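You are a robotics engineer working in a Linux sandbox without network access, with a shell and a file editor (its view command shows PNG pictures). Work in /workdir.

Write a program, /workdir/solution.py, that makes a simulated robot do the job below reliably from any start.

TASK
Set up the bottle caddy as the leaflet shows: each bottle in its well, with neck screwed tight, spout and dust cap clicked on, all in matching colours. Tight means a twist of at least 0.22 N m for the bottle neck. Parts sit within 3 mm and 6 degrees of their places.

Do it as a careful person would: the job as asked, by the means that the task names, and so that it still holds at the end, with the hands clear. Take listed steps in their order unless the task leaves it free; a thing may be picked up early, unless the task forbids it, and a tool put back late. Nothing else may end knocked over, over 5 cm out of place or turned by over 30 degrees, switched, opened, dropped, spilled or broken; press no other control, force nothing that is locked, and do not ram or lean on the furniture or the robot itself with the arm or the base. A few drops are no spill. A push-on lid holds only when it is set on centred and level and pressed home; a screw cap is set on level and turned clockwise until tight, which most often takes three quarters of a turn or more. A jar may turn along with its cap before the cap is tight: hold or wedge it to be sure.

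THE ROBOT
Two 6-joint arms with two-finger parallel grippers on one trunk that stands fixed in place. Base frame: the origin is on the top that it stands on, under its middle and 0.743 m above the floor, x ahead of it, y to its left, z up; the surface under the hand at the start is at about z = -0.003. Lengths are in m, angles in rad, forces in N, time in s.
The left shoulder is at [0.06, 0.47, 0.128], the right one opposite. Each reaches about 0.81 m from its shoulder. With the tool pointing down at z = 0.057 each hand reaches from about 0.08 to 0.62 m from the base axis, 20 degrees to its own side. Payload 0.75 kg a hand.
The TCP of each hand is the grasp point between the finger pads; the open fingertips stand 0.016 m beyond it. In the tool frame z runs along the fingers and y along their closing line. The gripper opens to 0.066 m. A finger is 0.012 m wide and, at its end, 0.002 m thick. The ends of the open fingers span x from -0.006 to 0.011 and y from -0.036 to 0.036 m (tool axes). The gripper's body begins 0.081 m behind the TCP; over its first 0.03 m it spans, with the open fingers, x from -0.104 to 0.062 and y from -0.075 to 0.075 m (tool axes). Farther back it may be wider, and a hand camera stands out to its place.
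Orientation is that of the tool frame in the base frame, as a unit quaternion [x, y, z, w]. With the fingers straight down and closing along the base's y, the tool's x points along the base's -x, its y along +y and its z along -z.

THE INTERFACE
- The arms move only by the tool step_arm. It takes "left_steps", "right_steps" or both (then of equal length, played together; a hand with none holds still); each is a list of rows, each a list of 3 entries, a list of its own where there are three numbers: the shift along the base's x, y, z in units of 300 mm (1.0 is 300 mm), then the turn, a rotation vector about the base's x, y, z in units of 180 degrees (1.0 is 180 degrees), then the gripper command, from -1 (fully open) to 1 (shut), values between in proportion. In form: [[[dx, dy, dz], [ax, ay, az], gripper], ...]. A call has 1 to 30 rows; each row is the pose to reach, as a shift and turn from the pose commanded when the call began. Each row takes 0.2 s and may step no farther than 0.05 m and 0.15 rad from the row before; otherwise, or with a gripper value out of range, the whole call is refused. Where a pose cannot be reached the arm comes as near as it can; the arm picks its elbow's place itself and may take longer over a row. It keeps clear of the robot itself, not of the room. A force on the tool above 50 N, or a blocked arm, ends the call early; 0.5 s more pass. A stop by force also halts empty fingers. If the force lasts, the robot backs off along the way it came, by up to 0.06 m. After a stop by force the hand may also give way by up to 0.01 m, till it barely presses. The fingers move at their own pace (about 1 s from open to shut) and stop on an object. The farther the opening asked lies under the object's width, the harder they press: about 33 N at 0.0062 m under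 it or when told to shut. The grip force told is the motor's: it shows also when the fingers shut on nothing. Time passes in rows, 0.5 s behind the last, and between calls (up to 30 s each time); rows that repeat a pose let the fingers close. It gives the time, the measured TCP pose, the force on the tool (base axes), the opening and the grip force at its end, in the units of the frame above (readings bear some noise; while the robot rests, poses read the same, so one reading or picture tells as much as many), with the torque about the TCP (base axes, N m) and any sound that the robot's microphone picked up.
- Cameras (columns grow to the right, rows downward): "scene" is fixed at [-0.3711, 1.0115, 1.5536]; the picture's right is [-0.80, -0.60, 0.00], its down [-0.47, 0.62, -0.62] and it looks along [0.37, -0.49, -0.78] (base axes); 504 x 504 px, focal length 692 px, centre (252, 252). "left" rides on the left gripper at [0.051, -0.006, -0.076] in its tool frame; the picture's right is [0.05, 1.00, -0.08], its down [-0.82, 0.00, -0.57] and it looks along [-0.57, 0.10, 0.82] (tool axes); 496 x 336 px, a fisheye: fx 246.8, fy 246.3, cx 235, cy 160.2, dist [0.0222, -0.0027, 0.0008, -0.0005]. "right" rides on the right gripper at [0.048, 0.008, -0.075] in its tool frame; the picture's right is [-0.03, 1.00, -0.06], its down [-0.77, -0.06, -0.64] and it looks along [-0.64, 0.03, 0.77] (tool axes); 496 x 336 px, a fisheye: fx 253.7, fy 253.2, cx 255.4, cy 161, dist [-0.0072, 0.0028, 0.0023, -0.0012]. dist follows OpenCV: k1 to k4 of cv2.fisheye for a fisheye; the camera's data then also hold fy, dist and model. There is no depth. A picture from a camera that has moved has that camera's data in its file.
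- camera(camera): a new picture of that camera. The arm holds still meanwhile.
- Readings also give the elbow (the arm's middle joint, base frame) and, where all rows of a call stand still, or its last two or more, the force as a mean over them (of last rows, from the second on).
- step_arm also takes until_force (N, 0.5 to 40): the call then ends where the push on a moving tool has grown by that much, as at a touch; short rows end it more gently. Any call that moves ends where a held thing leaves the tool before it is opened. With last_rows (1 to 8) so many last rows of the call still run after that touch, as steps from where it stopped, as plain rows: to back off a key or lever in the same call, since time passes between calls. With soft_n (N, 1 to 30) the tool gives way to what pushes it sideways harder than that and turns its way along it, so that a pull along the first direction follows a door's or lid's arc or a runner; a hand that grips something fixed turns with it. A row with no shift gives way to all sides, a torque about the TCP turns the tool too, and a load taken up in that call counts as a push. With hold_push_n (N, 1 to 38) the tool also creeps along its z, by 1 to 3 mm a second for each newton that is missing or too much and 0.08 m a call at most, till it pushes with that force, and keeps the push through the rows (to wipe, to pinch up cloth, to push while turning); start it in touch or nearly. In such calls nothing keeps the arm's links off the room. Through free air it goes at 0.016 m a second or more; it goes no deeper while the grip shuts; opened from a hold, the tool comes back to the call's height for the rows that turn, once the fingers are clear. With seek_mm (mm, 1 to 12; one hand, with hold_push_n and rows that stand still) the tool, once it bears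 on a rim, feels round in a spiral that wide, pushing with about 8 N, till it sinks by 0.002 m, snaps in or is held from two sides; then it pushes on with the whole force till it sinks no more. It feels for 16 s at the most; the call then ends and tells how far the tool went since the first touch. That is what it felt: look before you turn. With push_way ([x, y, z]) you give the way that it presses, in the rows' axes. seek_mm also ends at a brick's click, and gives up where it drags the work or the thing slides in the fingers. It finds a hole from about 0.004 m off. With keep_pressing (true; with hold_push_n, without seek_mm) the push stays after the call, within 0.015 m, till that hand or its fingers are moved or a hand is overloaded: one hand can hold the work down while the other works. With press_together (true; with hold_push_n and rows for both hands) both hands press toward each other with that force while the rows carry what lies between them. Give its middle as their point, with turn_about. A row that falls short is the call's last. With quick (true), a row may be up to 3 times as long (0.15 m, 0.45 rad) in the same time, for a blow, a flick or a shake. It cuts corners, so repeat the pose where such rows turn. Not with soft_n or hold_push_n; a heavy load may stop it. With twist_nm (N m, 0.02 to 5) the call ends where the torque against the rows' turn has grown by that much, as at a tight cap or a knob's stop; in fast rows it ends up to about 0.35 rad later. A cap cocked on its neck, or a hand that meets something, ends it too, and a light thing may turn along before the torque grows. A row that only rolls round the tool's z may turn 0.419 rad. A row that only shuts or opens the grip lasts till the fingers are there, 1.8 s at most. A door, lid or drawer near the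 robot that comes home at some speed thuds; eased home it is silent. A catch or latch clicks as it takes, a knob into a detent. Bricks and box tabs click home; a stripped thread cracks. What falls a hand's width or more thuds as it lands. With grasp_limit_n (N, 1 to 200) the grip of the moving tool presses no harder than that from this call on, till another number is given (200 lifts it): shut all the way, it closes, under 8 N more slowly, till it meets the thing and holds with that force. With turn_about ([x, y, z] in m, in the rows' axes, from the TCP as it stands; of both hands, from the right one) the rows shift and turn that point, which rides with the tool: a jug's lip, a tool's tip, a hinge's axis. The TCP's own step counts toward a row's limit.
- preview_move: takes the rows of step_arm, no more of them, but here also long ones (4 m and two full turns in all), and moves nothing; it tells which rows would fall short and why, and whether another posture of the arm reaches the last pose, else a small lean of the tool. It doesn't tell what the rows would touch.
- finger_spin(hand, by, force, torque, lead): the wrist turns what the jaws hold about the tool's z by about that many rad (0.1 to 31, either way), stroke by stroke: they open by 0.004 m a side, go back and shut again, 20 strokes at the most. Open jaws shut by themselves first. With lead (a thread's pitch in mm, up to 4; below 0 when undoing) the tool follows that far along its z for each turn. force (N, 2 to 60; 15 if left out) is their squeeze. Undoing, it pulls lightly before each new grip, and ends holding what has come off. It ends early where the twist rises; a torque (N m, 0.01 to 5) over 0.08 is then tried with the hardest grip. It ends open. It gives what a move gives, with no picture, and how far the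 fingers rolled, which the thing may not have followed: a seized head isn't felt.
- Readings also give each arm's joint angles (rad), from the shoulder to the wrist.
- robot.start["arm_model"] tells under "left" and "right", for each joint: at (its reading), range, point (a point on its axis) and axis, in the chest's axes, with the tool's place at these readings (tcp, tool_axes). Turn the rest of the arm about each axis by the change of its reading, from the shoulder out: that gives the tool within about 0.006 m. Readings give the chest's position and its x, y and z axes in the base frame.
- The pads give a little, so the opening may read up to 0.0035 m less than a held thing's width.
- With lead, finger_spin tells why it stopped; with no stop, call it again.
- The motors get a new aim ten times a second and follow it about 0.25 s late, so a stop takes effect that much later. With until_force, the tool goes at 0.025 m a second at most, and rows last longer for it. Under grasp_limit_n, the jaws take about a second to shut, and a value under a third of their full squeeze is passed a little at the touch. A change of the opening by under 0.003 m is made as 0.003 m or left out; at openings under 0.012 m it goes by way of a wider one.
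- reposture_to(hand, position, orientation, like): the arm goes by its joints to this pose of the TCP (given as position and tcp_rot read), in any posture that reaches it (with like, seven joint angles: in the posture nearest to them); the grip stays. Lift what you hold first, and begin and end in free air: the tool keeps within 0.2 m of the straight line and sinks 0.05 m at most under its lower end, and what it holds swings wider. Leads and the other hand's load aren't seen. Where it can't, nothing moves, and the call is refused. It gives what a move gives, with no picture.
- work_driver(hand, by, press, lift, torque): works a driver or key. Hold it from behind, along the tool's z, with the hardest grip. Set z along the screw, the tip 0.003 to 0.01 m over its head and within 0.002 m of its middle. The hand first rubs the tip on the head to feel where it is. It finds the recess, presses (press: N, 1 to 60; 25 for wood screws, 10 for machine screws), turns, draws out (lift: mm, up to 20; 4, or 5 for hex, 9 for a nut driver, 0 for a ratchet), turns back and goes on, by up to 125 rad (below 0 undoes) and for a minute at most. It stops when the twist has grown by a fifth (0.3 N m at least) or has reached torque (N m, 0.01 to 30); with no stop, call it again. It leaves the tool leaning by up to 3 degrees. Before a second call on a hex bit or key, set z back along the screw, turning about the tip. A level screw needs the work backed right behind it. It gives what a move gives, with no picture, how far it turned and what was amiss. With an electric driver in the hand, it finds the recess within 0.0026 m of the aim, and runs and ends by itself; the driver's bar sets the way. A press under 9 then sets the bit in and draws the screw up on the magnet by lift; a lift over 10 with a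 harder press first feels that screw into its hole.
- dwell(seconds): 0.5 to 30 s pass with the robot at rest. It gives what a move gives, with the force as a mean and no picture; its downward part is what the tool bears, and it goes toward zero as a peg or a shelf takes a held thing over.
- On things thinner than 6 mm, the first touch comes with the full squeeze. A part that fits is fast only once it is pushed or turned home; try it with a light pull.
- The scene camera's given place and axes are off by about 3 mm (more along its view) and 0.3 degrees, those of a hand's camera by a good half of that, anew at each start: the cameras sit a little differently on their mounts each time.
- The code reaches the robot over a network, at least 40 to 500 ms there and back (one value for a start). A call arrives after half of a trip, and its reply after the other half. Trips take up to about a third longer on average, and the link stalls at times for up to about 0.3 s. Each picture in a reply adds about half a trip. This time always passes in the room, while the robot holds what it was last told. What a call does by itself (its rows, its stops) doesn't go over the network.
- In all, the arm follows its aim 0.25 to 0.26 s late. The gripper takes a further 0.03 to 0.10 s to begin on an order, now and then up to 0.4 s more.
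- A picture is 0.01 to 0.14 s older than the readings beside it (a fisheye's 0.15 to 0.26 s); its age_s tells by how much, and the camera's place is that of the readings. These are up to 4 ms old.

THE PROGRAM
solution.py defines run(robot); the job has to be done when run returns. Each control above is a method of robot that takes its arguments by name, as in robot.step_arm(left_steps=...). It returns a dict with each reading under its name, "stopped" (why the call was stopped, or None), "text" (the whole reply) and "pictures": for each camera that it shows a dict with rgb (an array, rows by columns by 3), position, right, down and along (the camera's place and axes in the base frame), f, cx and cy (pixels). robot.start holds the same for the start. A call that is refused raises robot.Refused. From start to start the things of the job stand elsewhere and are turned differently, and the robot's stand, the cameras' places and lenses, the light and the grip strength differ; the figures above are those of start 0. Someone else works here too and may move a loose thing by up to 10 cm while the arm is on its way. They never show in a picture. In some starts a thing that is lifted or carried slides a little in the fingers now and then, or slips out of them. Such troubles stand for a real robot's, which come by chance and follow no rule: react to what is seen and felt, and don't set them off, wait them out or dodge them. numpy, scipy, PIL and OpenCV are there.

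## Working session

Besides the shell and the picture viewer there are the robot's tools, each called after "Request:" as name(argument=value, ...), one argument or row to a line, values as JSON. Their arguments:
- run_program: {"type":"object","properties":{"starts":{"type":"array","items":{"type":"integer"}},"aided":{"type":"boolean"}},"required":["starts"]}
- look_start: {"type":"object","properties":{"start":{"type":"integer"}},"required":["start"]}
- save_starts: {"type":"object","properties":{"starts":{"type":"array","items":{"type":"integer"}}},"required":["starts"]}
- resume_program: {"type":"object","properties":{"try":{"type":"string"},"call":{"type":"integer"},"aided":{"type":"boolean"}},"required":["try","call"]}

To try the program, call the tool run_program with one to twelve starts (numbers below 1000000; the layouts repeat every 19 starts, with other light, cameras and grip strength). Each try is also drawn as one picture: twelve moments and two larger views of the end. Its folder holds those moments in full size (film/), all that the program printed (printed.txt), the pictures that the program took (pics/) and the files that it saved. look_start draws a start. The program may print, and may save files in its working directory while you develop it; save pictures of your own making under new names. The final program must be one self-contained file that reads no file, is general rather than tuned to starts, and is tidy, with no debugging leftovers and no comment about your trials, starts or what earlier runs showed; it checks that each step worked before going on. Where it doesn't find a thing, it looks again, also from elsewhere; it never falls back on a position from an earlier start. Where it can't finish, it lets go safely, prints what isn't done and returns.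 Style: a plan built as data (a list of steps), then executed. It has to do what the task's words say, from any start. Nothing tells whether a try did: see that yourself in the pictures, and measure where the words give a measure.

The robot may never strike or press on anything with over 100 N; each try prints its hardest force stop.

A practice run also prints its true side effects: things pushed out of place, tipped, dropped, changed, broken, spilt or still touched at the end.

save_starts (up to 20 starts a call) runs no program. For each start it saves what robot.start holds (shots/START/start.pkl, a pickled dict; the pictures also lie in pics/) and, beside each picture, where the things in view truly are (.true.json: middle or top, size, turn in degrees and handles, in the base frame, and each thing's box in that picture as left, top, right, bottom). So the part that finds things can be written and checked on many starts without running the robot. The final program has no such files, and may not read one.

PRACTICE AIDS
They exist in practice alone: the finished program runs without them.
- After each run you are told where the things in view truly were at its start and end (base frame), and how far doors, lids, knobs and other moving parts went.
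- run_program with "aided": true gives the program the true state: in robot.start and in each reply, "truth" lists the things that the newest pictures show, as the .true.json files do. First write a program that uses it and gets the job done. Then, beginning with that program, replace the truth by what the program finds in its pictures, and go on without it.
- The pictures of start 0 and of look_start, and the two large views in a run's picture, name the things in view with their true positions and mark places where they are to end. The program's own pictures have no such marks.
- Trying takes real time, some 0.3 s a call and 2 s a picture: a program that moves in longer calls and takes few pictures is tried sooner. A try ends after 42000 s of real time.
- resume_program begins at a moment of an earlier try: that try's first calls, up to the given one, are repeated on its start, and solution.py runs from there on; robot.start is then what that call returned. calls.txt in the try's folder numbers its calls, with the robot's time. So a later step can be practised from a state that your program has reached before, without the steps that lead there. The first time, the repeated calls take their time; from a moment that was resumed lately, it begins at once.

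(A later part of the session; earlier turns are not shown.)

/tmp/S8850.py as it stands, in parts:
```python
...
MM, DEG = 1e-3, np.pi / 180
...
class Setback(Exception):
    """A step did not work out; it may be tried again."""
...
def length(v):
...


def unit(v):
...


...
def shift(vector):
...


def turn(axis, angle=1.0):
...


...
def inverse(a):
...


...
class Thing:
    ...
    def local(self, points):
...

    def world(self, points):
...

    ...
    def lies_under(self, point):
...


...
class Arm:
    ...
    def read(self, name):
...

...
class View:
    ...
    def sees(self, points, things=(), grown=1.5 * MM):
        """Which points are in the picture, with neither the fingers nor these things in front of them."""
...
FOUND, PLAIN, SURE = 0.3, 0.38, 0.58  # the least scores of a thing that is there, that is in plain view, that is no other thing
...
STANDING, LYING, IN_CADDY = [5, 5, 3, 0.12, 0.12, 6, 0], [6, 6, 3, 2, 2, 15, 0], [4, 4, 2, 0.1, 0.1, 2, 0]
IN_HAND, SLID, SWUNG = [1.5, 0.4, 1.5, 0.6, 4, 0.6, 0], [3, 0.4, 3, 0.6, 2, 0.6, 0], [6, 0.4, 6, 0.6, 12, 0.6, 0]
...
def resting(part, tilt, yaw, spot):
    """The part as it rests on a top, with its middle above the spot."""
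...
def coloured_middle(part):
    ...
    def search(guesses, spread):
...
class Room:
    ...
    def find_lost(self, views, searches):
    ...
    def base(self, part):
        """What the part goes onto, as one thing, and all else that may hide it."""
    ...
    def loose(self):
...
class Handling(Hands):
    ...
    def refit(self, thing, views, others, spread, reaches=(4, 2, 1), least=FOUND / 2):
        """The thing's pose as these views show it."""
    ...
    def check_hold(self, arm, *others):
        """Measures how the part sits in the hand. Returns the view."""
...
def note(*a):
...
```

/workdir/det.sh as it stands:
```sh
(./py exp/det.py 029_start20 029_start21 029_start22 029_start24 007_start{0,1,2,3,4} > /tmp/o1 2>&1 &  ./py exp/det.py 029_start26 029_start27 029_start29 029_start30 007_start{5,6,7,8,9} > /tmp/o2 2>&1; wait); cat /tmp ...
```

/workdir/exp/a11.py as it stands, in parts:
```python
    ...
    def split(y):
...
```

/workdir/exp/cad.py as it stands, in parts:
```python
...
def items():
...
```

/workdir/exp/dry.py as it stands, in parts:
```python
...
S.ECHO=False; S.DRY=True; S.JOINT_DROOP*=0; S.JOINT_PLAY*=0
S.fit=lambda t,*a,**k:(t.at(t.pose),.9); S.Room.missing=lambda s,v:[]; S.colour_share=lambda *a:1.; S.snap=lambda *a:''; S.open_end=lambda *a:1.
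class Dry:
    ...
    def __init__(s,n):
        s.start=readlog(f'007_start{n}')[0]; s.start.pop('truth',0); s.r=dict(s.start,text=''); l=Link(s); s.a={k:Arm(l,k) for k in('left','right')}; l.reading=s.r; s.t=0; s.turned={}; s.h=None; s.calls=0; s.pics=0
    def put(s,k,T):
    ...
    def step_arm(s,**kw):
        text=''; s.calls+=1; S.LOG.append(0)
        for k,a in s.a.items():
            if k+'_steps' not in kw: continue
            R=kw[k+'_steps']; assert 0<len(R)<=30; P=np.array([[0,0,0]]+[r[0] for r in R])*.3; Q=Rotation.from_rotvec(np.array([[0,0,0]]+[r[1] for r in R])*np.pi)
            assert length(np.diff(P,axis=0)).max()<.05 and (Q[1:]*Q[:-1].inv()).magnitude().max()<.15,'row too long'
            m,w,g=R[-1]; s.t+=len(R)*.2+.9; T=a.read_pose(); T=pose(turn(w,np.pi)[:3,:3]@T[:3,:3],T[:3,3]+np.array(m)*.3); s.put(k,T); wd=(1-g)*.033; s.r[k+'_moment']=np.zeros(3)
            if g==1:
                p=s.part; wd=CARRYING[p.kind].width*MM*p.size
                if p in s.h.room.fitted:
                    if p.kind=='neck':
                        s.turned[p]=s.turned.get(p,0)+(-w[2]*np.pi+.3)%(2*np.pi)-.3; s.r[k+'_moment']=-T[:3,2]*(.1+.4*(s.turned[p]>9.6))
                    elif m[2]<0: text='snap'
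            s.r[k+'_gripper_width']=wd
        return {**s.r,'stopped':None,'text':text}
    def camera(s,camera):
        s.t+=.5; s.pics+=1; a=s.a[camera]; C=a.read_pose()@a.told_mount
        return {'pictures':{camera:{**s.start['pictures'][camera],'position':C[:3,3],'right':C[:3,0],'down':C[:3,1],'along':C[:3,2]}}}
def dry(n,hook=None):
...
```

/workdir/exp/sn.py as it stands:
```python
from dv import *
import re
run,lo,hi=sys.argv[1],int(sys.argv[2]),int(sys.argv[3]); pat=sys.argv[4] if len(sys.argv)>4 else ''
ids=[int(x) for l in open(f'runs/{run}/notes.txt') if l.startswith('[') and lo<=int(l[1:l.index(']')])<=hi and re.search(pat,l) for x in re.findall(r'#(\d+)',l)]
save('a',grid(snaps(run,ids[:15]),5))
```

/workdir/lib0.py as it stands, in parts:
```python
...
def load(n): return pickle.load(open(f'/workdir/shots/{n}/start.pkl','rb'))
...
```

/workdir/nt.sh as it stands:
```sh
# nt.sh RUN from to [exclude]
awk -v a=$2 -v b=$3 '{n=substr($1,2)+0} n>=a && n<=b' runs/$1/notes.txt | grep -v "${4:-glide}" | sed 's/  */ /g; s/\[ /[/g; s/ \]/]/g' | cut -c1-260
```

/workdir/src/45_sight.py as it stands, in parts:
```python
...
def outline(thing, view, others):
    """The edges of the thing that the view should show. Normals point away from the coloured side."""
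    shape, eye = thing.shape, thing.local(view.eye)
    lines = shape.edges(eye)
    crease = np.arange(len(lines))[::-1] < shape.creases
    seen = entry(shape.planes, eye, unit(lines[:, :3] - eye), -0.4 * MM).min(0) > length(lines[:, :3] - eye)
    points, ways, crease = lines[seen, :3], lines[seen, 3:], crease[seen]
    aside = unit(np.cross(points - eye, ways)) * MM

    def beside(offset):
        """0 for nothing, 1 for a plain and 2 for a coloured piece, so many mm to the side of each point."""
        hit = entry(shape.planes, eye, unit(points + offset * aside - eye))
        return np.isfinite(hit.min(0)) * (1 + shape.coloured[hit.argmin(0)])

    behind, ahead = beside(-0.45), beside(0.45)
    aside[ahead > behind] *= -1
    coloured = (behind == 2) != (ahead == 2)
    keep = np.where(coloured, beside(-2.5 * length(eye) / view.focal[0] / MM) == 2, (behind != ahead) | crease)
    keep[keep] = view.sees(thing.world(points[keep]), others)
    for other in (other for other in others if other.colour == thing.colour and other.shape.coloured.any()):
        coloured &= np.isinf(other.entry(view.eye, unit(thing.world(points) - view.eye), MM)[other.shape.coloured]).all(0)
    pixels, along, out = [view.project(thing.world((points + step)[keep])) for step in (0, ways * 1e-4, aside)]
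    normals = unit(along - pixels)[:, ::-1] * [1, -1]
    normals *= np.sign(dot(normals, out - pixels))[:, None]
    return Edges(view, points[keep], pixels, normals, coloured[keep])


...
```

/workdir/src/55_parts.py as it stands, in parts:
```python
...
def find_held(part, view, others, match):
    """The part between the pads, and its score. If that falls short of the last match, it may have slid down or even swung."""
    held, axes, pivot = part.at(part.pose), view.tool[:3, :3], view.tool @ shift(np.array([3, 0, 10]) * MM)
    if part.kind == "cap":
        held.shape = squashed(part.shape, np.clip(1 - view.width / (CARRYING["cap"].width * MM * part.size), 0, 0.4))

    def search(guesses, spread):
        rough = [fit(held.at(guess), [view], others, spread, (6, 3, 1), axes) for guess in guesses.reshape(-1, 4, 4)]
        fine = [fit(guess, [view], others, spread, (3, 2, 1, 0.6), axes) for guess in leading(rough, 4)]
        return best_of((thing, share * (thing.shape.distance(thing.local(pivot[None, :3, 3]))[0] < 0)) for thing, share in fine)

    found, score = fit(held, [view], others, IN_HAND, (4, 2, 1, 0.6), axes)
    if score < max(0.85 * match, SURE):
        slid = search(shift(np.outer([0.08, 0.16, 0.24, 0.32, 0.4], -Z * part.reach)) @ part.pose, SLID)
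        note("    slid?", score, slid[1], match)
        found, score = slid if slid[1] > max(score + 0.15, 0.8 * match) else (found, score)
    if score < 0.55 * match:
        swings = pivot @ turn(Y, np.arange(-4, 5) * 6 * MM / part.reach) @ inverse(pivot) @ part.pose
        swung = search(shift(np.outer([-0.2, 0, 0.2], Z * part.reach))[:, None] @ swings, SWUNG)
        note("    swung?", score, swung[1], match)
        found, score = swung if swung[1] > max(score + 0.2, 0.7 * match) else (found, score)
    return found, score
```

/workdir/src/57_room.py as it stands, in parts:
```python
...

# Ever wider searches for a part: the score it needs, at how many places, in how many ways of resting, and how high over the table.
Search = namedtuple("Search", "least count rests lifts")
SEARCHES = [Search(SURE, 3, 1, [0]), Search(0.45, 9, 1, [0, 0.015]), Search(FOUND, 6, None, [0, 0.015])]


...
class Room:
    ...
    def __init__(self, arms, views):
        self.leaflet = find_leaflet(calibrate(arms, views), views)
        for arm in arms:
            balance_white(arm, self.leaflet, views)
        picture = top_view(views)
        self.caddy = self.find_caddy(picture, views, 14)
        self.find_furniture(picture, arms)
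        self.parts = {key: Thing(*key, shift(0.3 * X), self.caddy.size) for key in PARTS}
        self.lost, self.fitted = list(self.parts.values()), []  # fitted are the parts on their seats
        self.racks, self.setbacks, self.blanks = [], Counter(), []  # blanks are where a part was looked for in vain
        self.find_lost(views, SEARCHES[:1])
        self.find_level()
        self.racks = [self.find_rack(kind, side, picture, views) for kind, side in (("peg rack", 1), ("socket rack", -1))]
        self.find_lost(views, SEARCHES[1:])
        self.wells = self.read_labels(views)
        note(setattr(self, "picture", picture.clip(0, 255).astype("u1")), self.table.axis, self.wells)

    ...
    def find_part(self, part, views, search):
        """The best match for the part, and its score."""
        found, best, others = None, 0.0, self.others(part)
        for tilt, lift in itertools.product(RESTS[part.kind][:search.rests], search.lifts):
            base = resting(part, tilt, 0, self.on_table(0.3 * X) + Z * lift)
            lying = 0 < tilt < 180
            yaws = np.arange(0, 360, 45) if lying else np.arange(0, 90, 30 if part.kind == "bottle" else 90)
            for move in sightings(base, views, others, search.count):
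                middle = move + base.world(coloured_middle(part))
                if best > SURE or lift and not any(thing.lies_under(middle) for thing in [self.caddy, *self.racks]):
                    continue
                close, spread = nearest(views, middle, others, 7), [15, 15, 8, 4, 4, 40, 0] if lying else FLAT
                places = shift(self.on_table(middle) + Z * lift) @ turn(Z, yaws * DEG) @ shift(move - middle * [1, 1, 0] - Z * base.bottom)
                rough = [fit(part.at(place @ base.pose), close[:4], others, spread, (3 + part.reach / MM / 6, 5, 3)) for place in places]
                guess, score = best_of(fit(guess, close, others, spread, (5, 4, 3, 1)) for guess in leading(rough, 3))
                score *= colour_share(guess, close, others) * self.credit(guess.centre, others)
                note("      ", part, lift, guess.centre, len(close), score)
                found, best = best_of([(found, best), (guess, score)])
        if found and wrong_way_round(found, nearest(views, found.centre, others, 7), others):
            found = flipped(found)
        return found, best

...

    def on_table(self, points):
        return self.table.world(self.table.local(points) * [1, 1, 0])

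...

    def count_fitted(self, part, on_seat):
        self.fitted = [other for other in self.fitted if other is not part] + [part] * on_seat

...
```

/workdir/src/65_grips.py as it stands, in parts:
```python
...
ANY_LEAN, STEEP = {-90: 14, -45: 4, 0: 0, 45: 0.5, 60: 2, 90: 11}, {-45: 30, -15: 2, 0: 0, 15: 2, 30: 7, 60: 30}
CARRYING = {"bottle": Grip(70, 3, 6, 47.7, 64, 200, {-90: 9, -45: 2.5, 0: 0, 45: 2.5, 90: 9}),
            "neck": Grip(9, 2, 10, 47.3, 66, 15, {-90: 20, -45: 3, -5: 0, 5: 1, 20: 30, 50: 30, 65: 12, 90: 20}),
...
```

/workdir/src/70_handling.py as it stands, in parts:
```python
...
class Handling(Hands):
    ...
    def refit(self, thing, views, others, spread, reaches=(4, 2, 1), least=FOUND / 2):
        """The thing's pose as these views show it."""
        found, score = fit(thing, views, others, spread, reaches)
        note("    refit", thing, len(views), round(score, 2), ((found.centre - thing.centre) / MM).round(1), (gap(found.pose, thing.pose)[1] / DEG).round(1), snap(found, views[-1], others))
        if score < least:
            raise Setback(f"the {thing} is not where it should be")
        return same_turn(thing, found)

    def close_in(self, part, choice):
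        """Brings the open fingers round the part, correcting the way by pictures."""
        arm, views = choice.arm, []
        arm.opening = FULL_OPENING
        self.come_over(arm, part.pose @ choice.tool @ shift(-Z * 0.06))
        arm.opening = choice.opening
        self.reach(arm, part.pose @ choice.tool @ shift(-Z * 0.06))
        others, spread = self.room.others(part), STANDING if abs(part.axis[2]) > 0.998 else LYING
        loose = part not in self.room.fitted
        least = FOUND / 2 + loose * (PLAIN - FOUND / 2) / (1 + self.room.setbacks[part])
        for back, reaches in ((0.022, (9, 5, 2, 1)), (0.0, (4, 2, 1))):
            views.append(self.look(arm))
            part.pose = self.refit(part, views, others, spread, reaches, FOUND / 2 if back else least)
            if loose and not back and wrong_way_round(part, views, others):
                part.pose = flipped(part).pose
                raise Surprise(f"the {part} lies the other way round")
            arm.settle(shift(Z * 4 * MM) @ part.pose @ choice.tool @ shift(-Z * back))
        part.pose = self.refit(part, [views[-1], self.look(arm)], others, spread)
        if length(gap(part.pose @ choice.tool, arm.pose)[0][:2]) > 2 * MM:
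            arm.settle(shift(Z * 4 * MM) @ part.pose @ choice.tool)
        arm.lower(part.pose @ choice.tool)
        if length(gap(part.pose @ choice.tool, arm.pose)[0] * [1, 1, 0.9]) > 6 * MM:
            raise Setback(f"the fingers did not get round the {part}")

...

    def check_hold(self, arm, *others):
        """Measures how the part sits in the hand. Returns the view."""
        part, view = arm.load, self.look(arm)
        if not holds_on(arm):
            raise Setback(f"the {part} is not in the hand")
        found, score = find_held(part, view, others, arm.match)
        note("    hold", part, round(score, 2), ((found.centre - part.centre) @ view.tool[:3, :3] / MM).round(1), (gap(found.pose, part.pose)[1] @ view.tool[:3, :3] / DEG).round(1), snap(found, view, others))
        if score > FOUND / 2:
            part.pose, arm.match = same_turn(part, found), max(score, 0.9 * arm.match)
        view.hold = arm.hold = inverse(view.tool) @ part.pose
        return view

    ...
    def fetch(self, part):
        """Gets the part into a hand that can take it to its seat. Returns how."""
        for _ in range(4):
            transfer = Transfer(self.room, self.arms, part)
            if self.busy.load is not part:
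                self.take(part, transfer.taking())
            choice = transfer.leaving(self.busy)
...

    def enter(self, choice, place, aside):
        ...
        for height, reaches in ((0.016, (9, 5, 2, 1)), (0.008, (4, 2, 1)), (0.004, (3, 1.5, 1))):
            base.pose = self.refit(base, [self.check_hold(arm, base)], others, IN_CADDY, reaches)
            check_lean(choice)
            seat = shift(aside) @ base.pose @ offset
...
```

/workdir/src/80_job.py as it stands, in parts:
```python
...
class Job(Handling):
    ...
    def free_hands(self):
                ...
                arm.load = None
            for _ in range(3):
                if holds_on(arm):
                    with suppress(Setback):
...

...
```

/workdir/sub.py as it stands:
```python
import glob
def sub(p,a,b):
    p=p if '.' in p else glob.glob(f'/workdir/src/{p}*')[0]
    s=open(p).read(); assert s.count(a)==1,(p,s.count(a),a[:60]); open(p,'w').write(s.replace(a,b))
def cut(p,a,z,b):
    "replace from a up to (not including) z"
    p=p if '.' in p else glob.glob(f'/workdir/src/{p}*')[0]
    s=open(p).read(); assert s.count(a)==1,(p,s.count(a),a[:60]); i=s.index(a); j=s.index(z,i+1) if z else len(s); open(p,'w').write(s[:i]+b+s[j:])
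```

View /workdir/v/a.png

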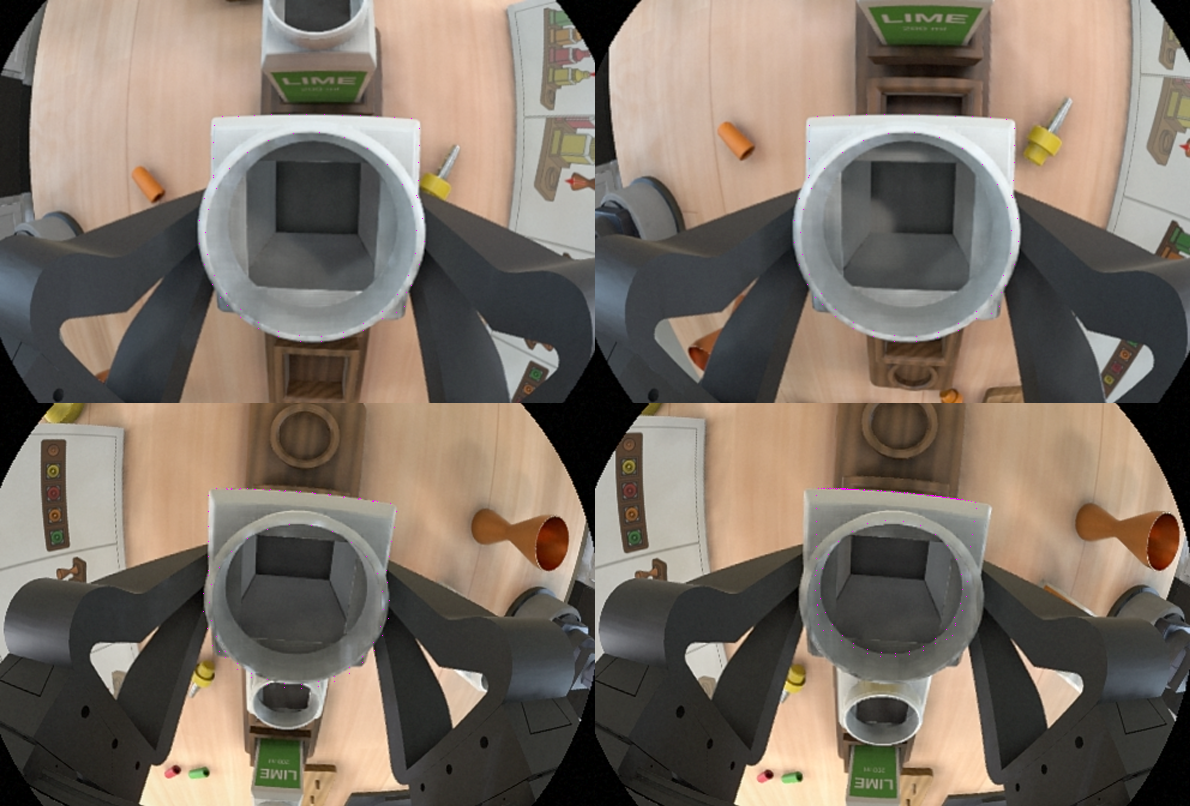

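```bash
cd /workdir && cat > /tmp/e.py <<'EOF'
from sub import *
sub('45','''    keep[keep] = view.sees(thing.world(points[keep]), others)
''','''    keep[keep] = view.sees(thing.world(points[keep]), others)
    cells = np.column_stack([unit(points - eye) * length(eye - Z * shape.height / 2) // (0.6 * shape.step), coloured, crease])
    keep = np.flatnonzero(keep)[np.unique(cells[keep], axis=0, return_index=True)[1]]  # lines behind each other count once
''')
EOF
PYTHONPATH=. python3 /tmp/e.py; ./py exp/hdata.py 029_start29 029_start24 028_start0 028_start9;  ./py exp/hfit3.py | grep -v " ok wide" | cut -c1-200; python3 exp/ins.py bottle 029_start{20,21,22,24,26,27,29,30} | cut -c1-150
```

```text
86
9 red spout l38 1189 0.69 z4 t-1 | 1194* 0.14 z6 t0 | 1197* 0.14 J2/6d z5 t5 | 1201* 0.27 z7 t2 | 1209* 0.09 z7 t10
0 green bottle l0 88* 0.50 z-2 t1 | 93* 0.71 J10/1d z-2 t-1 | 95 0.71 z-2 t-1 | 100 0.69 z-2 t-0 | 110 0.61 z-3 t-1 | 113 0.60 z-1 t0 | 116 0.68 z-2 t-0 | 121 0.68 z-2 t-0 | 125 0.68 z-2 t-0 | 128 0.6
9 red bottle l7 204* 0.74 J18/1d z-0 t0 | 208 0.84 z0 t-1 | 210 0.83 z1 t-1 | 212 0.84 z1 t-0 | 222 0.79 z1 t-1 | 225 0.80 z1 t-1 | 228 0.78 z0 t-1 | 233 0.83 z1 t-1 | 238 0.84 z1 t-0 | 248 0.79 z1 t-
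9 green neck l-30 396 0.69 z-2 t-1 | 401 0.73 z-7 t-1 | 406 0.69 z-7 t0 | 410 0.69 z-7 t-1 | 422 0.71 z-7 t0
9 orange neck l-135 698* 0.45 z-7 t-1 | 703 0.69 z-5 t2
9 orange neck l-67 807 0.81 z-2 t2 | 812* 0.67 z-7 t-2 | 817 0.68 z-7 t-2 | 821 0.67 z-8 t-2 | 831* 0.57 z-7 t1
9 green cap l38 1762* 0.45 z1 t1 | 1766 0.69 z-0 t-0 | 1768 0.68 z-1 t0 | 1773 0.66 z-1 t0 | 1780* 0.52 z-6 t-8 | 1785 0.58 z-5 t-1 | 1791* 0.70 J5/0d z-14 t5
34.293063163757324
== 029_start20
[81] green l0 w43.6/44.4 h.65 h.8 h.77 h.78 h.77 IN[1.3 -1.4 19.4]t0 h.77 h.77 h.77 h.77 IN[-0.2 -0.9 17.5]t0 h.76 IN[-0.3 -0.8 17.2]t0 h.78 h.77 h.77
[173] orange l68 w43.6/44.4 h.32(-0.5,-1.2,-0d) h.64 [200] orange l0 w43.6/44.4 h.69 h.76 h.76 h.78 h.69 IN[1. -0.8 10.]t0 h.73 IN[0.6 -0.6 2.2]t0 S0.
[259] red l0 w43.6/44.4 h.76 h.67 h.73 h.72 h.69 IN[0.1 -0. 6.8]t0 h.67 IN[0.3 -0.5 0.8]t0 S0.73
[322] yellow l15 w43.6/44.4 h.71 h.67 h.69 h.69 h.69 IN[-0.6 -2.5 27.1]t0 h.68 h.7 h.7 h.63 IN[-0.4 -1.5 12.]t0 h.61 IN[-0.3 -1.8 0.9]t0 S0.53
== 029_start21
[136] green l0 w48.3/49.0 h.71 h.81 h.83 h.82 h.75 IN[-2.1 -0.7 10.]t0 h.7 IN[-1.7 -1. -2.6]t0 S0.83
[184] orange l0 w48.3/49.0 h.82 h.83 h.83 h.83 h.75 IN[-1.4 0.2 10.]t1 h.73 IN[-0.5 -0.8 -1.2]t0 S0.83
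[237] red l23 w48.3/49.0 h.44 h.48 h.49 h.49 h.49 IN[1.5 -0.1 11.]t1 h.58(5.0,3.1,10d) IN[16.9 -0.4 1.7]t1 h.67(-0.2,1.1,-0d) h.6 h.61 h.58 IN[1.5 0.2
[491] yellow r0 w48.3/49.0 h.78 h.82 h.84 h.84 h.77 IN[0.8 0.1 11.1]t0 h.69 IN[1.1 -0. -0.5]t0 S0.82
[534] red l0 w48.3/49.0 h.65 h.75 h.77 h.76 h.68 IN[-1.1 -2.1 10.6]t1 h.67 IN[-1.1 -2.1 1.6]t1 S0.83
== 029_start22
[80] green r-22 w48.8/49.4 h.62 h.64 h.63 h.63 h.56 IN[0.4 -1.1 11.6]t2 h.55 IN[0.8 -0.1 0.4]t2 S0.74
[136] orange l0 w48.8/49.4 h.76 h.74 h.77 h.78 h.71 IN[0.3 0.4 9.]t0 h.69 IN[0.4 -0.2 2.6]t0 S0.83
SETBACK 
[258] yellow l-22 w48.8/49.4 h.65(-1.3,0.9,2d) h.67 h.67 h.67 h.68 IN[0.4 2.1 9.4]t1 h.69 IN[1. 2.6 -0.3]t1 S0.78
SETBACK 
SETBACK 
SETBACK 
SETBACK 
SETBACK 
SETBACK 
SETBACK 
== 029_start24
[116] green l7 w44.6/45.4 h.82 h.86 h.86 h.86 h.87 IN[1.1 -0.1 20.]t0 h.86 h.87 h.86 h.87 IN[1.5 -2. 22.1]t1 h.87 h.87 h.86 h.83 IN[1.5 -0. 8.6]t0 h.8
[201] orange l0 w44.6/45.4 h.71 h.67 h.78 h.84 h.74 IN[0.6 0.1 8.2]t0 h.74 IN[0.4 0.6 0.9]t0 S0.83
[251] red r0 w44.6/45.4 h.74 h.79 h.81 h.8 h.8 IN[0.6 0.9 21.2]t1 h.81 h.79 h.79 h.82 IN[-0.4 1.9 22.9]t1 h.83 h.82 h.82 h.81 IN[2.1 1.2 23.5]t1 h.8 h
[367] yellow l15 w44.6/45.4 h.8 h.79 h.81 h.82 h.8 IN[0.3 -3.2 23.4]t1 h.8 h.81 h.82 h.81 IN[-2. -5.1 19.1]t1 h.82 h.82 h.82 h.81 IN[0.7 -1.3 31.5]t0 
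== 029_start26
[81] green l0 w50.6/51.6 h.61 h.66 h.75 h.78 h.56 IN[0.6 0.1 11.]t0 h.56 IN[0.6 -0.2 1.3]t0 S0.84
[124] orange l-7 w50.6/51.6 h.68(-2.0,-3.7,0d) h.76(1.2,1.1,-0d) h.81 h.81 h.68(0.1,1.4,1d) IN[0.4 -1.3 9.8]t0 h.65 IN[0.4 -2.2 0.8]t0 S0.76
[167] red l0 w50.6/51.6 h.63 h.67 h.67 h.68 h.67 IN[1.6 -1.2 23.7]t1 h.68 h.69 h.68 h.67 IN[-0.4 -0.9 23.8]t0 h.68 h.68 h.68 h.63 IN[0.3 -1. 10.4]t0 h
[254] yellow r0 w50.6/51.6 h.66 h.72 h.75 h.71 h.62 IN[-0.7 -0.1 11.1]t0 h.61 IN[-0.2 0.2 0.2]t0 S0.83
== 029_start27
[116] green l0 w45.3/46.1 h.69 h.67 h.67 h.67 h.58 IN[0.1 -0.4 9.2]t0 h.55 IN[0.7 -0.9 1.1]t0 S0.79
[163] orange l0 w45.3/46.1 h.69 h.69 h.85 h.85 h.75 IN[-0.3 0.6 11.]t0 h.62 IN[1. -0.5 1.6]t0 S0.85
[218] red r0 w45.3/46.1 h.74 h.76 h.75 h.75 h.75 IN[1.4 1.4 22.]t0 h.76 h.75 h.76 h.75 IN[-0.7 0.8 21.6]t0 h.75 h.74 h.74 h.69 IN[0.5 -1.3 10.1]t0 h.7
[307] yellow l30 w45.3/46.1 h.45 h.64(5.7,4.1,13d) SETBACK 
[350] yellow r0 w45.3/46.1 h.78 h.72 h.73 h.74 h.66 IN[-0.1 -0.2 8.8]t0 h.65 IN[-0.2 -0. 0.2]t0 S0.85
== 029_start29
[93] green l7 w50.2/50.9 h.79(-0.7,-1.7,-1d) h.8 h.81 h.82 h.79 IN[0.4 -0.5 21.8]t1 h.81 h.82 h.82 h.8 IN[-1.2 -0.5 21.9]t1 h.82 h.82 h.82 h.83 IN[0.2
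[196] orange r23 w50.2/50.9 h.39(1.1,0.8,1d) h.66(5.7,2.1,10d) h.66 h.66 h.63 IN[0.4 -4.2 23.7]t11 h.65 h.66 h.66 h.63 IN[-2.6 -1. 22.5]t12 h.65 h.65 
[434] red l0 w49.9/50.9 h.76 h.8 h.81 h.8 h.75 IN[-0.9 0.4 8.4]t1 h.74 IN[-0.3 -0.4 0.2]t1 S0.82
[485] yellow l15 w50.2/50.9 h.47(1.4,0.1,2d) h.57 h.56 h.56 h.57 IN[-0.6 -1.4 12.]t1 h.58 IN[0.3 -3. 1.6]t0 S0.51
[535] orange l0 w49.9/50.9 h.82 h.78 h.78 h.79 h.76 IN[-0.1 -0.8 10.4]t1 h.74 IN[0.1 -1. -0.4]t1 S0.83
== 029_start30
[81] green l0 w45.6/46.3 h.72(0.3,-1.1,-0d) h.79 h.79 h.79 h.69 IN[-0.4 0.7 9.7]t1 h.67 IN[0.2 -0. -0.1]t0 S0.81
[137] orange l0 w45.6/46.3 h.73 h.82 h.8 h.8 h.73 IN[-0.2 -0.2 10.8]t1 h.7 IN[-0.1 -0.4 0.8]t1 S0.85
[188] red l0 w45.6/46.3 h.72(0.0,-1.1,-0d) h.7 h.72 h.74 h.68 IN[0.1 -0.3 11.2]t1 h.68 IN[0.1 -0.4 1.1]t0 S0.86
[246] yellow l15 w45.8/46.3 h.14 h.82(1.0,-1.5,0d) h.83 h.78 h.62 IN[-0.6 -0.1 9.6]t0 h.54 IN[0. -0.8 1.9]t1 S0.61
```

```bash
cd /workdir && cat > /tmp/e.py <<'EOF'
from sub import *
sub('65',"{-90: 9, -45: 2.5, 0: 0, 45: 2.5, 90: 9}","{-90: 9, -45: 2.5, 0: 0, 8: 1, 20: 5.5, 35: 6, 50: 4, 90: 9}")
EOF
PYTHONPATH=. python3 /tmp/e.py; sh nt.sh 029_start29 1186 1216 "glide\|settle\|lower" | cut -c1-170; bash det.sh | cut -c1-190;  ./py exp/sn.py 029_start29 1186 1216 "hold\|refit" >/dev/null 2>&1 || ./py exp/sn.py 029_start29 1186 1216 "hold|refit" | head -3
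```

```text
[1187] took red spout 24.5 25.2 15.7 0 [-1.6 -0.5 0.5]
[1189] hold red spout 0.64 [0.2 0. -0.2] [0. -0.8 0.] #291
[1194] slid? 0.1144 0.3537 0.6402
[1194] hold red spout 0.11 [0.7 0.1 1.] [0.2 0.5 0.1] #292
[1194] refit red bottle 1 0.39 [-2.3 -0.6 0.1] [-0. 0. -0.4] #293
[1197] slid? 0.1705 0.3051 0.6402
[1197] hold red spout 0.17 [1.4 -0.1 2.2] [-0.2 6.2 -0.1] #294
[1197] refit red bottle 1 0.72 [0. 0.3 -0.] [-0. 0. 0.2] #295
[1201] slid? 0.1795 0.2459 0.5762
[1201] hold red spout 0.18 [1.3 -0.1 0.4] [-0.1 5.9 -0.] #296
[1201] refit red bottle 1 0.18 [-0. -0.1 0.] [0. -0. -0.1] #297
[1209] slid? 0.3223 0.3453 0.5186
[1209] hold red spout 0.32 [1.3 -0.2 -2.3] [-0.4 -0.9 -0.2] #298
[1210] in -1.6 [0.9 0.3 5.6] 0.4779 ([('bottle', [319, 17, 67], 2), ('neck', [322, 17, 137], 3), ('spout', [324, 17, 178], 3)], array([323.4, 12.2, 187.]))
[1212] released 0.2165 -0.7223
[1214] refit red bottle 1 0.7 [-2.1 0.9 0.2] [-0. 0. -0.2] #299
[1215] seated 0.44 [-1. 0. 1.1] 1.009 #300 ([('bottle', [317, 16, 67], 0), ('neck', [317, 16, 136], 0), ('spout', [317, 16, 178], 0)], array([323.4, 12.2, 187.]))
[1215] caddy 0.59 [-0.1 -0. -0.] 0.7776
[1215] STEP click red spout checkpoint 1215
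[1215] choice red spout [1.3, 2.2] left -7
20 53 s 0.933 leaf ['26', '12', '392.5'] .64 .74 .53 .67 .80 .78 .72 .83 .79 .83 .62 .89 .66 .92 .85 .88 .74 ['.58', '.52'] [] []
21 28 s 1.027 leaf ['18', '17', '445.9'] .80 .78 .77 .68 .70 .86 .81 .86 .87 .83 .84 .76 .61 .74 .84 .91 .84 ['.52', '.54'] [] []
22 25 s 1.037 leaf ['15', '12', '392.3'] .61 .77 .76 .65 .73 .81 .80 .79 .72 .84 .78 .79 .78 .85 .91 .91 .76 ['.44', '.47'] [] []
24 31 s 0.952 leaf ['15', '25', '424.2'] .75 .71 .72 .71 .87 .83 .77 .72 .68 .84 .62 .82 .73 .93 .93 .79 .83 ['.66', '.62'] [] []
0 31 s 1.015 leaf ['15', '15', '429.7'] .76 .82 .56 .72 .77 .79 .75 .78 .73 .78 .83 .78 .74 .92 .83 .76 .67 ['.71', '.58'] [] []
1 35 s 0.933 leaf ['23', '14', '394.9'] .67 .65 .69 .78 .77 .82 .74 .89 .84 .89 .55 .91 .58 .92 .86 .94 .67 ['.62', '.52'] [] ['yellow spout .58 [  5. -21.  -5.]']
2 28 s 1.03 leaf ['11', '17', '448.2'] .77 .71 .72 .65 .70 .73 .62 .78 .74 .75 .65 .72 .60 .73 .83 .85 .83 ['.48', '.38'] [] []
3 27 s 1.038 leaf ['15', '10', '393.1'] .74 .87 .71 .64 .80 .86 .86 .82 .73 .90 .85 .82 .75 .88 .91 .88 .88 ['.56', '.64'] [] []
4 29 s 1.083 leaf ['14', '12', '397.5'] .82 .71 .85 .75 .63 .82 .82 .85 .77 .89 .77 .84 .70 .94 .90 .94 .83 ['.50', '.47'] [] []
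26 32 s 1.082 leaf ['16', '12', '421.2'] .69 .8 .60 .75 .90 .83 .90 .81 .77 .86 .87 .86 .86 .91 .86 .92 .80 ['.59', '.43'] [] []
27 32 s 0.967 leaf ['19', '17', '441.2'] .81 .62 .80 .69 .84 .85 .81 .87 .79 .87 .82 .89 .83 .84 .90 .93 .86 ['.49', '.56'] [] []
29 31 s 1.068 leaf ['16', '15', '446.8'] .65 .79 .75 .69 .81 .82 .81 .88 .80 .86 .85 .90 .79 .95 .95 .95 .34 ['.69', '.60'] [] ['yellow cap .34 [11.  0. -0.]']
30 32 s 0.972 leaf ['16', '16', '410.4'] .73 .79 .66 .77 .87 .81 .86 .89 .73 .85 .73 .79 .78 .95 .94 .88 .88 ['.40', '.44'] [] []
5 32 s 0.955 leaf ['17', '18', '425.9'] .81 .77 .79 .70 .87 .85 .84 .64 .81 .85 .67 .83 .81 .94 .91 .92 .86 ['.61', '.62'] [] []
6 32 s 0.959 leaf ['26', '14', '445.8'] .69 .62 .72 .64 .77 .77 .85 .82 .77 .75 .79 .87 .49 .88 .64 .75 .86 ['.50', '.65'] [] []
7 29 s 1.083 leaf ['13', '14', '421.4'] .72 .75 .66 .68 .83 .88 .79 .85 .79 .78 .80 .83 .77 .91 .85 .97 .80 ['.80', '.39'] [] []
8 34 s 0.967 leaf ['15', '16', '441.9'] .61 .57 .67 .60 .91 .80 .83 .88 .79 .85 .79 .86 .8 .89 .90 .88 .87 ['.39', '.49'] [] []
9 70 s 1.028 leaf ['18', '17', '427.3'] .69 .51 .73 .65 .66 .62 .75 .76 .56 .87 .51 .82 .38 .84 .70 .87 .61 ['.52', '.58'] [] []
```

View /workdir/v/a.png

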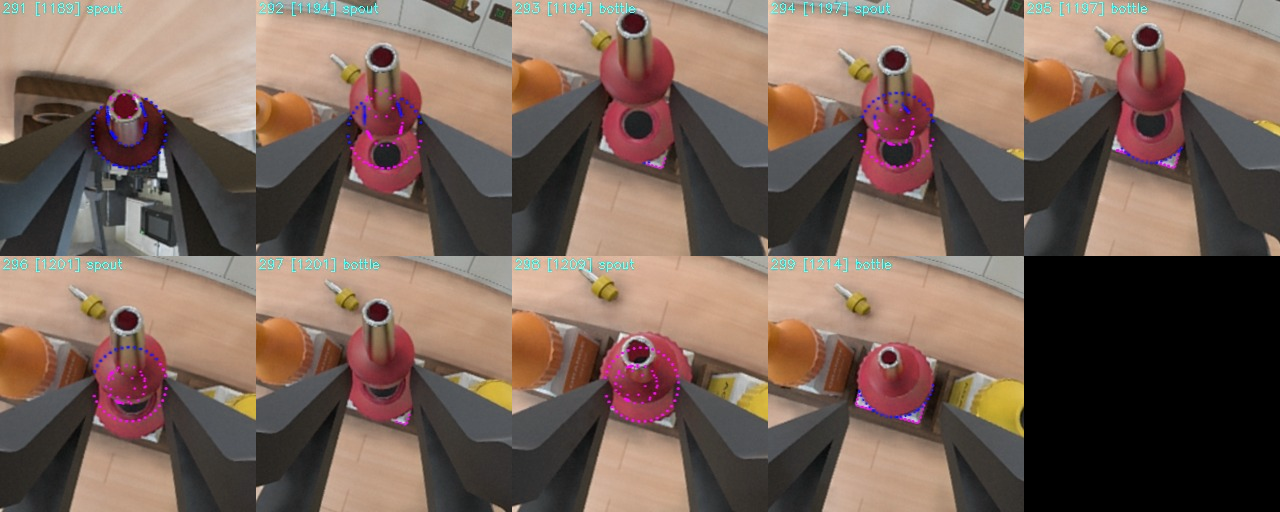

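```bash
cd /workdir && grep "yellow spout\|rack" /tmp/det1.txt | cut -c1-120;  grep "yellow spout\|rack" /tmp/det20.txt | cut -c1-120
```

```text
[0]        yellow spout 0 [ 0.328   0.4207 -0.0015] 7 0.3274
[0]        yellow spout 0 [ 0.378  -0.3574  0.016 ] 7 0.588
[0] found yellow spout 0.588 [ 0.378  -0.3574  0.016 ] [ 0.6922 -0.707  -0.145 ]
[0] peg rack 0.4022 [0.2682 0.3703 0.0084]
[0] peg rack 0.6277 [0.2651 0.3693 0.0076]
[0] peg rack 0.6256 [0.2652 0.3692 0.0076]
[0] socket rack 0.3099 [ 0.3357 -0.3519  0.0079]
[0] socket rack 0.3284 [ 0.3464 -0.3501  0.0078]
[0] socket rack 0.5283 [ 0.3495 -0.3495  0.0077]
[0]        yellow spout 0 [ 0.3455  0.4239 -0.0038] 7 0.268
[0]        yellow spout 0 [ 0.3584 -0.3506  0.0192] 7 0.5294
[0] found yellow spout 0.5294 [ 0.3584 -0.3506  0.0192] [-0.9916 -0.1034 -0.0778]
[0] peg rack 0.5818 [0.2651 0.3702 0.0062]
[0] peg rack 0.5862 [0.2651 0.3701 0.0062]
[0] peg rack 0.5853 [0.2651 0.3701 0.0062]
[0] socket rack 0.328 [ 0.3455 -0.3511  0.007 ]
[0] socket rack 0.5216 [ 0.3508 -0.3497  0.0075]
[0] socket rack 0.5271 [ 0.351  -0.3498  0.0078]
[0]        yellow spout 0 [0.3257 0.4188 0.001 ] 7 0.1105
[0]        yellow spout 0 [ 0.3686 -0.3636  0.0194] 6 0.3829
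[0]        yellow spout 0.015 [ 0.3741 -0.336   0.0206] 7 0.6652
[0] found yellow spout 0.6652 [ 0.3741 -0.336   0.0206] [ 0.2668  0.9613 -0.0693]
```

```bash
cd /workdir && cat > /tmp/e.py <<'EOF'
from sub import *
cut('55','''    if score < 0.55 * match:''','''        note("    swung?"''','''    if score < 0.55 * match:
        swings = pivot @ turn(Y, np.arange(-4, 5) * 6 * MM / part.reach) @ inverse(pivot)
        slides = shift(np.mgrid[-2:3, :1, -1:4].reshape(3, -1).T @ axes.T * (2 * MM + 0.1 * part.reach))
        swung = search(np.concatenate([slides, *shift(np.outer([-0.2, 0, 0.2], Z * part.reach))[:, None] @ swings]) @ part.pose, SWUNG)
''')
sub('55',"for guess in guesses.reshape(-1, 4, 4)]\n        fine","for guess in guesses]\n        fine")
sub('55',"thing.local(pivot[None, :3, 3]))[0] < 0))","thing.local(pivot[None, :3, 3]))[0] < 4 * MM))")
sub('57','''# Ever wider searches for a part: the score it needs, at how many places, in how many ways of resting, and how high over the table.
Search = namedtuple("Search", "least count rests lifts")
SEARCHES = [Search(SURE, 3, 1, [0]), Search(0.45, 9, 1, [0, 0.015]), Search(FOUND, 6, None, [0, 0.015])]
''','''# Ever wider searches for a part: the score it needs, at how many places, and in how many ways of resting.
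Search = namedtuple("Search", "least count rests")
SEARCHES = [Search(SURE, 3, 1), Search(0.45, 9, 1), Search(FOUND, 6, None)]
PLATE = 15 * MM  # about how much higher a part lies on a rack or the caddy
''')
sub('57',"[:search.rests], search.lifts)","[:search.rests], (PLATE, 0))")
sub('57',"lift and not any(thing.lies_under(middle) for thing in [self.caddy, *self.racks]):","lift and not self.over_plate(middle):")
sub('57','''        self.find_lost(views, SEARCHES[1:])
''','''        self.lost += [part for part in self.loose() if self.over_plate(part.world(coloured_middle(part)))]
        self.find_lost(views, SEARCHES)
''')
sub('57','''    def on_table(self''','''    def over_plate(self, point):
        return any(thing.lies_under(point) for thing in [self.caddy, *self.racks])

    def on_table(self''')
sub('57','''        for _ in range(3):
            racks =''','''        for _ in range(4):
            racks =''')
sub('57','''    def count_fitted(''','''    def demand(self, part, score):
        """The score to ask of a part; it sinks with each setback, as some parts show poorly in any picture."""
        return FOUND / 2 + (score - FOUND / 2) / (1 + self.setbacks[part])

    def count_fitted(''')
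sub('70','''        least = FOUND / 2 + loose * (PLAIN - FOUND / 2) / (1 + self.room.setbacks[part])
''','''        least = self.room.demand(part, PLAIN if loose else FOUND / 2)
''')
sub('70','''    def check_hold(self, arm, *others):''','''    def check_hold(self, arm, *others, least=0.0):''')
sub('70','''        if score > FOUND / 2:
            part.pose, arm.match''','''        if score < least:
            raise Setback(f"the {part} cannot be made out in the hand")
        if score > FOUND / 2:
            part.pose, arm.match''')
sub('70','''            base.pose = self.refit(base, [self.check_hold(arm, base)], others, IN_CADDY, reaches)
''','''            view = self.check_hold(arm, base, least=(height < 0.005) * self.room.demand(part, 0.25))
            base.pose = self.refit(base, [view], others, IN_CADDY, reaches)
''')
EOF
PYTHONPATH=. python3 /tmp/e.py;  ./py exp/hfit3.py | grep -v " ok wide" | cut -c1-200;  ./py exp/det.py 007_start1 029_start20 029_start22 | cut -c1-200
```

```text
9 red spout l38 1189 0.69 z4 t-1 | 1194* 0.69 J12/1d z5 t-0 | 1197 0.70 z6 t-0 | 1201 0.74 z6 t-1 | 1209* 0.45 z7 t6
0 green bottle l0 88* 0.50 z-2 t1 | 93* 0.71 J10/1d z-2 t-1 | 95 0.71 z-2 t-1 | 100 0.69 z-2 t-0 | 110 0.61 z-3 t-1 | 113 0.60 z-1 t0 | 116 0.68 z-2 t-0 | 121 0.68 z-2 t-0 | 125 0.68 z-2 t-0 | 128 0.6
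9 red bottle l7 204* 0.74 J18/1d z-0 t0 | 208 0.84 z0 t-1 | 210 0.83 z1 t-1 | 212 0.84 z1 t-0 | 222 0.79 z1 t-1 | 225 0.80 z1 t-1 | 228 0.78 z0 t-1 | 233 0.83 z1 t-1 | 238 0.84 z1 t-0 | 248 0.79 z1 t-
9 green neck l-30 396 0.69 z-2 t-1 | 401 0.73 z-7 t-1 | 406 0.69 z-7 t0 | 410 0.69 z-7 t-1 | 422 0.71 z-7 t0
9 orange neck l-135 698* 0.45 z-7 t-1 | 703 0.69 z-5 t2
9 orange neck l-67 807 0.81 z-2 t2 | 812* 0.67 z-7 t-2 | 817 0.68 z-7 t-2 | 821 0.67 z-8 t-2 | 831* 0.57 z-7 t1
9 green cap l38 1762* 0.45 z1 t1 | 1766 0.69 z-0 t-0 | 1768 0.68 z-1 t0 | 1773 0.66 z-1 t0 | 1780* 0.52 z-6 t-8 | 1785 0.58 z-5 t-1 | 1791* 0.70 J5/0d z-14 t5
33.85401940345764
1 38 s 0.933 leaf ['23', '14', '394.9'] .67 .65 .69 .78 .77 .82 .74 .89 .84 .89 .55 .91 .73 .92 .86 .94 .67 ['.62', '.32'] [] []
20 51 s 0.933 leaf ['26', '12', '392.5'] .64 .74 .53 .67 .80 .78 .72 .83 .79 .83 .62 .89 .66 .92 .85 .88 .74 ['.58', '.52'] [] []
22 28 s 1.037 leaf ['15', '12', '392.3'] .61 .77 .76 .65 .73 .81 .80 .79 .72 .84 .78 .76 .78 .85 .91 .91 .76 ['.44', '.46'] [] []
```

```bash
cd /workdir && sed -i "s/return {'pictures':{camera/return {'text':'','pictures':{camera/; s/S.open_end=lambda \*a:1\./S.wrong_way_round=lambda *a:False/; s/readlog(f'007_start{n}')/readlog(f'007_start{n}' if n<10 else f'029_start{n}')/" exp/dry.py && sed -i "s/\[2::3\]/[3::4]/" exp/det.py && sed -i "s/wd=CARRYING\[p.kind\].width\*MM\*p.size/wd=CARRYING[p.kind].width*MM*p.size; s.r[k+'_force']=np.zeros(3)/" exp/dry.py && (timeout 560 ./py exp/dry.py 20 22 27 > /tmp/o1 2>&1 & timeout 560 ./py exp/dry.py 21 26 30 > /tmp/o2 2>&1; wait); tail -12 /tmp/o1 /tmp/o2 2>/dev/null || (tail -n 12 /tmp/o1; tail -n 12 /tmp/o2)
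```

```text
20 undone 0 sim 1866 cpu 49 calls 664 pics 330 takes 23
tighten green neck: the green neck does not sit right
tighten orange neck: the orange neck does not sit right
tighten red neck: the red neck does not sit right
tighten yellow neck: the yellow neck does not sit right
22 undone 0 sim 2180 cpu 59 calls 779 pics 400 takes 25
tighten green neck: the green neck does not sit right
tighten orange neck: the orange neck does not sit right
tighten red neck: the red neck does not sit right
tighten yellow neck: the yellow neck does not sit right
27 undone 0 sim 2280 cpu 59 calls 810 pics 418 takes 27
tighten yellow neck: the yellow neck does not sit right
21 undone 0 sim 2210 cpu 104 calls 799 pics 418 takes 27
tighten green neck: the green neck does not sit right
tighten orange neck: the orange neck does not sit right
tighten red neck: the red neck does not sit right
tighten yellow neck: the yellow neck does not sit right
26 undone 0 sim 2113 cpu 66 calls 768 pics 400 takes 25
tighten green neck: the green neck does not sit right
tighten orange neck: the orange neck does not sit right
tighten red neck: the red neck does not sit right
tighten yellow neck: the yellow neck does not sit right
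30 undone 0 sim 2097 cpu 61 calls 753 pics 391 takes 24
```

```bash
cd /workdir && python3 build.py && cat > exp/fz.py <<'EOF'
import pickle,sys,re,numpy as np
for run in sys.argv[1:]:
    st,L=pickle.load(open(f'runs/{run}/log.pkl','rb')); N=open(f'runs/{run}/notes.txt').read().split('\n')
    K={}
    for l in N:
        m=re.match(r'\[(\d+)\]\s+(\S+)',l)
        if m: K.setdefault(int(m[1]),[]).append(m[2])
    print(run,[(i,k[-1],max(L[i-1][2]['left_force'][2],L[i-1][2]['right_force'][2])) for i,k in K.items() if i and k[0] in('glide','settle') and not {'lower','stroke','inch'}&set(k) and 'left_force' in L[i-1][2] and max(L[i-1][2]['left_force'][2],L[i-1][2]['right_force'][2])>11][:14])
EOF
python3 exp/fz.py 028_start{0,4,6,9} 029_start{20,21,22,24,26,29,30}
```

```text
1989 lines
028_start0 []
028_start4 []
028_start6 []
028_start9 []
029_start20 [(1079, 'glide', 13.7), (1082, 'settle', 18.2), (1084, 'glide', 17.2), (1087, 'settle', 26.3)]
029_start21 []
029_start22 []
029_start24 []
029_start26 []
029_start29 []
029_start30 [(989, 'glide', 17.5), (1607, 'glide', 30.8), (1610, 'settle', 35.8), (1612, 'glide', 46.1), (1627, 'glide', 13.6), (1630, 'settle', 12.6), (1714, 'settle', 15.1), (1731, 'glide', 30.8), (1734, 'settle', 36.7)]
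```

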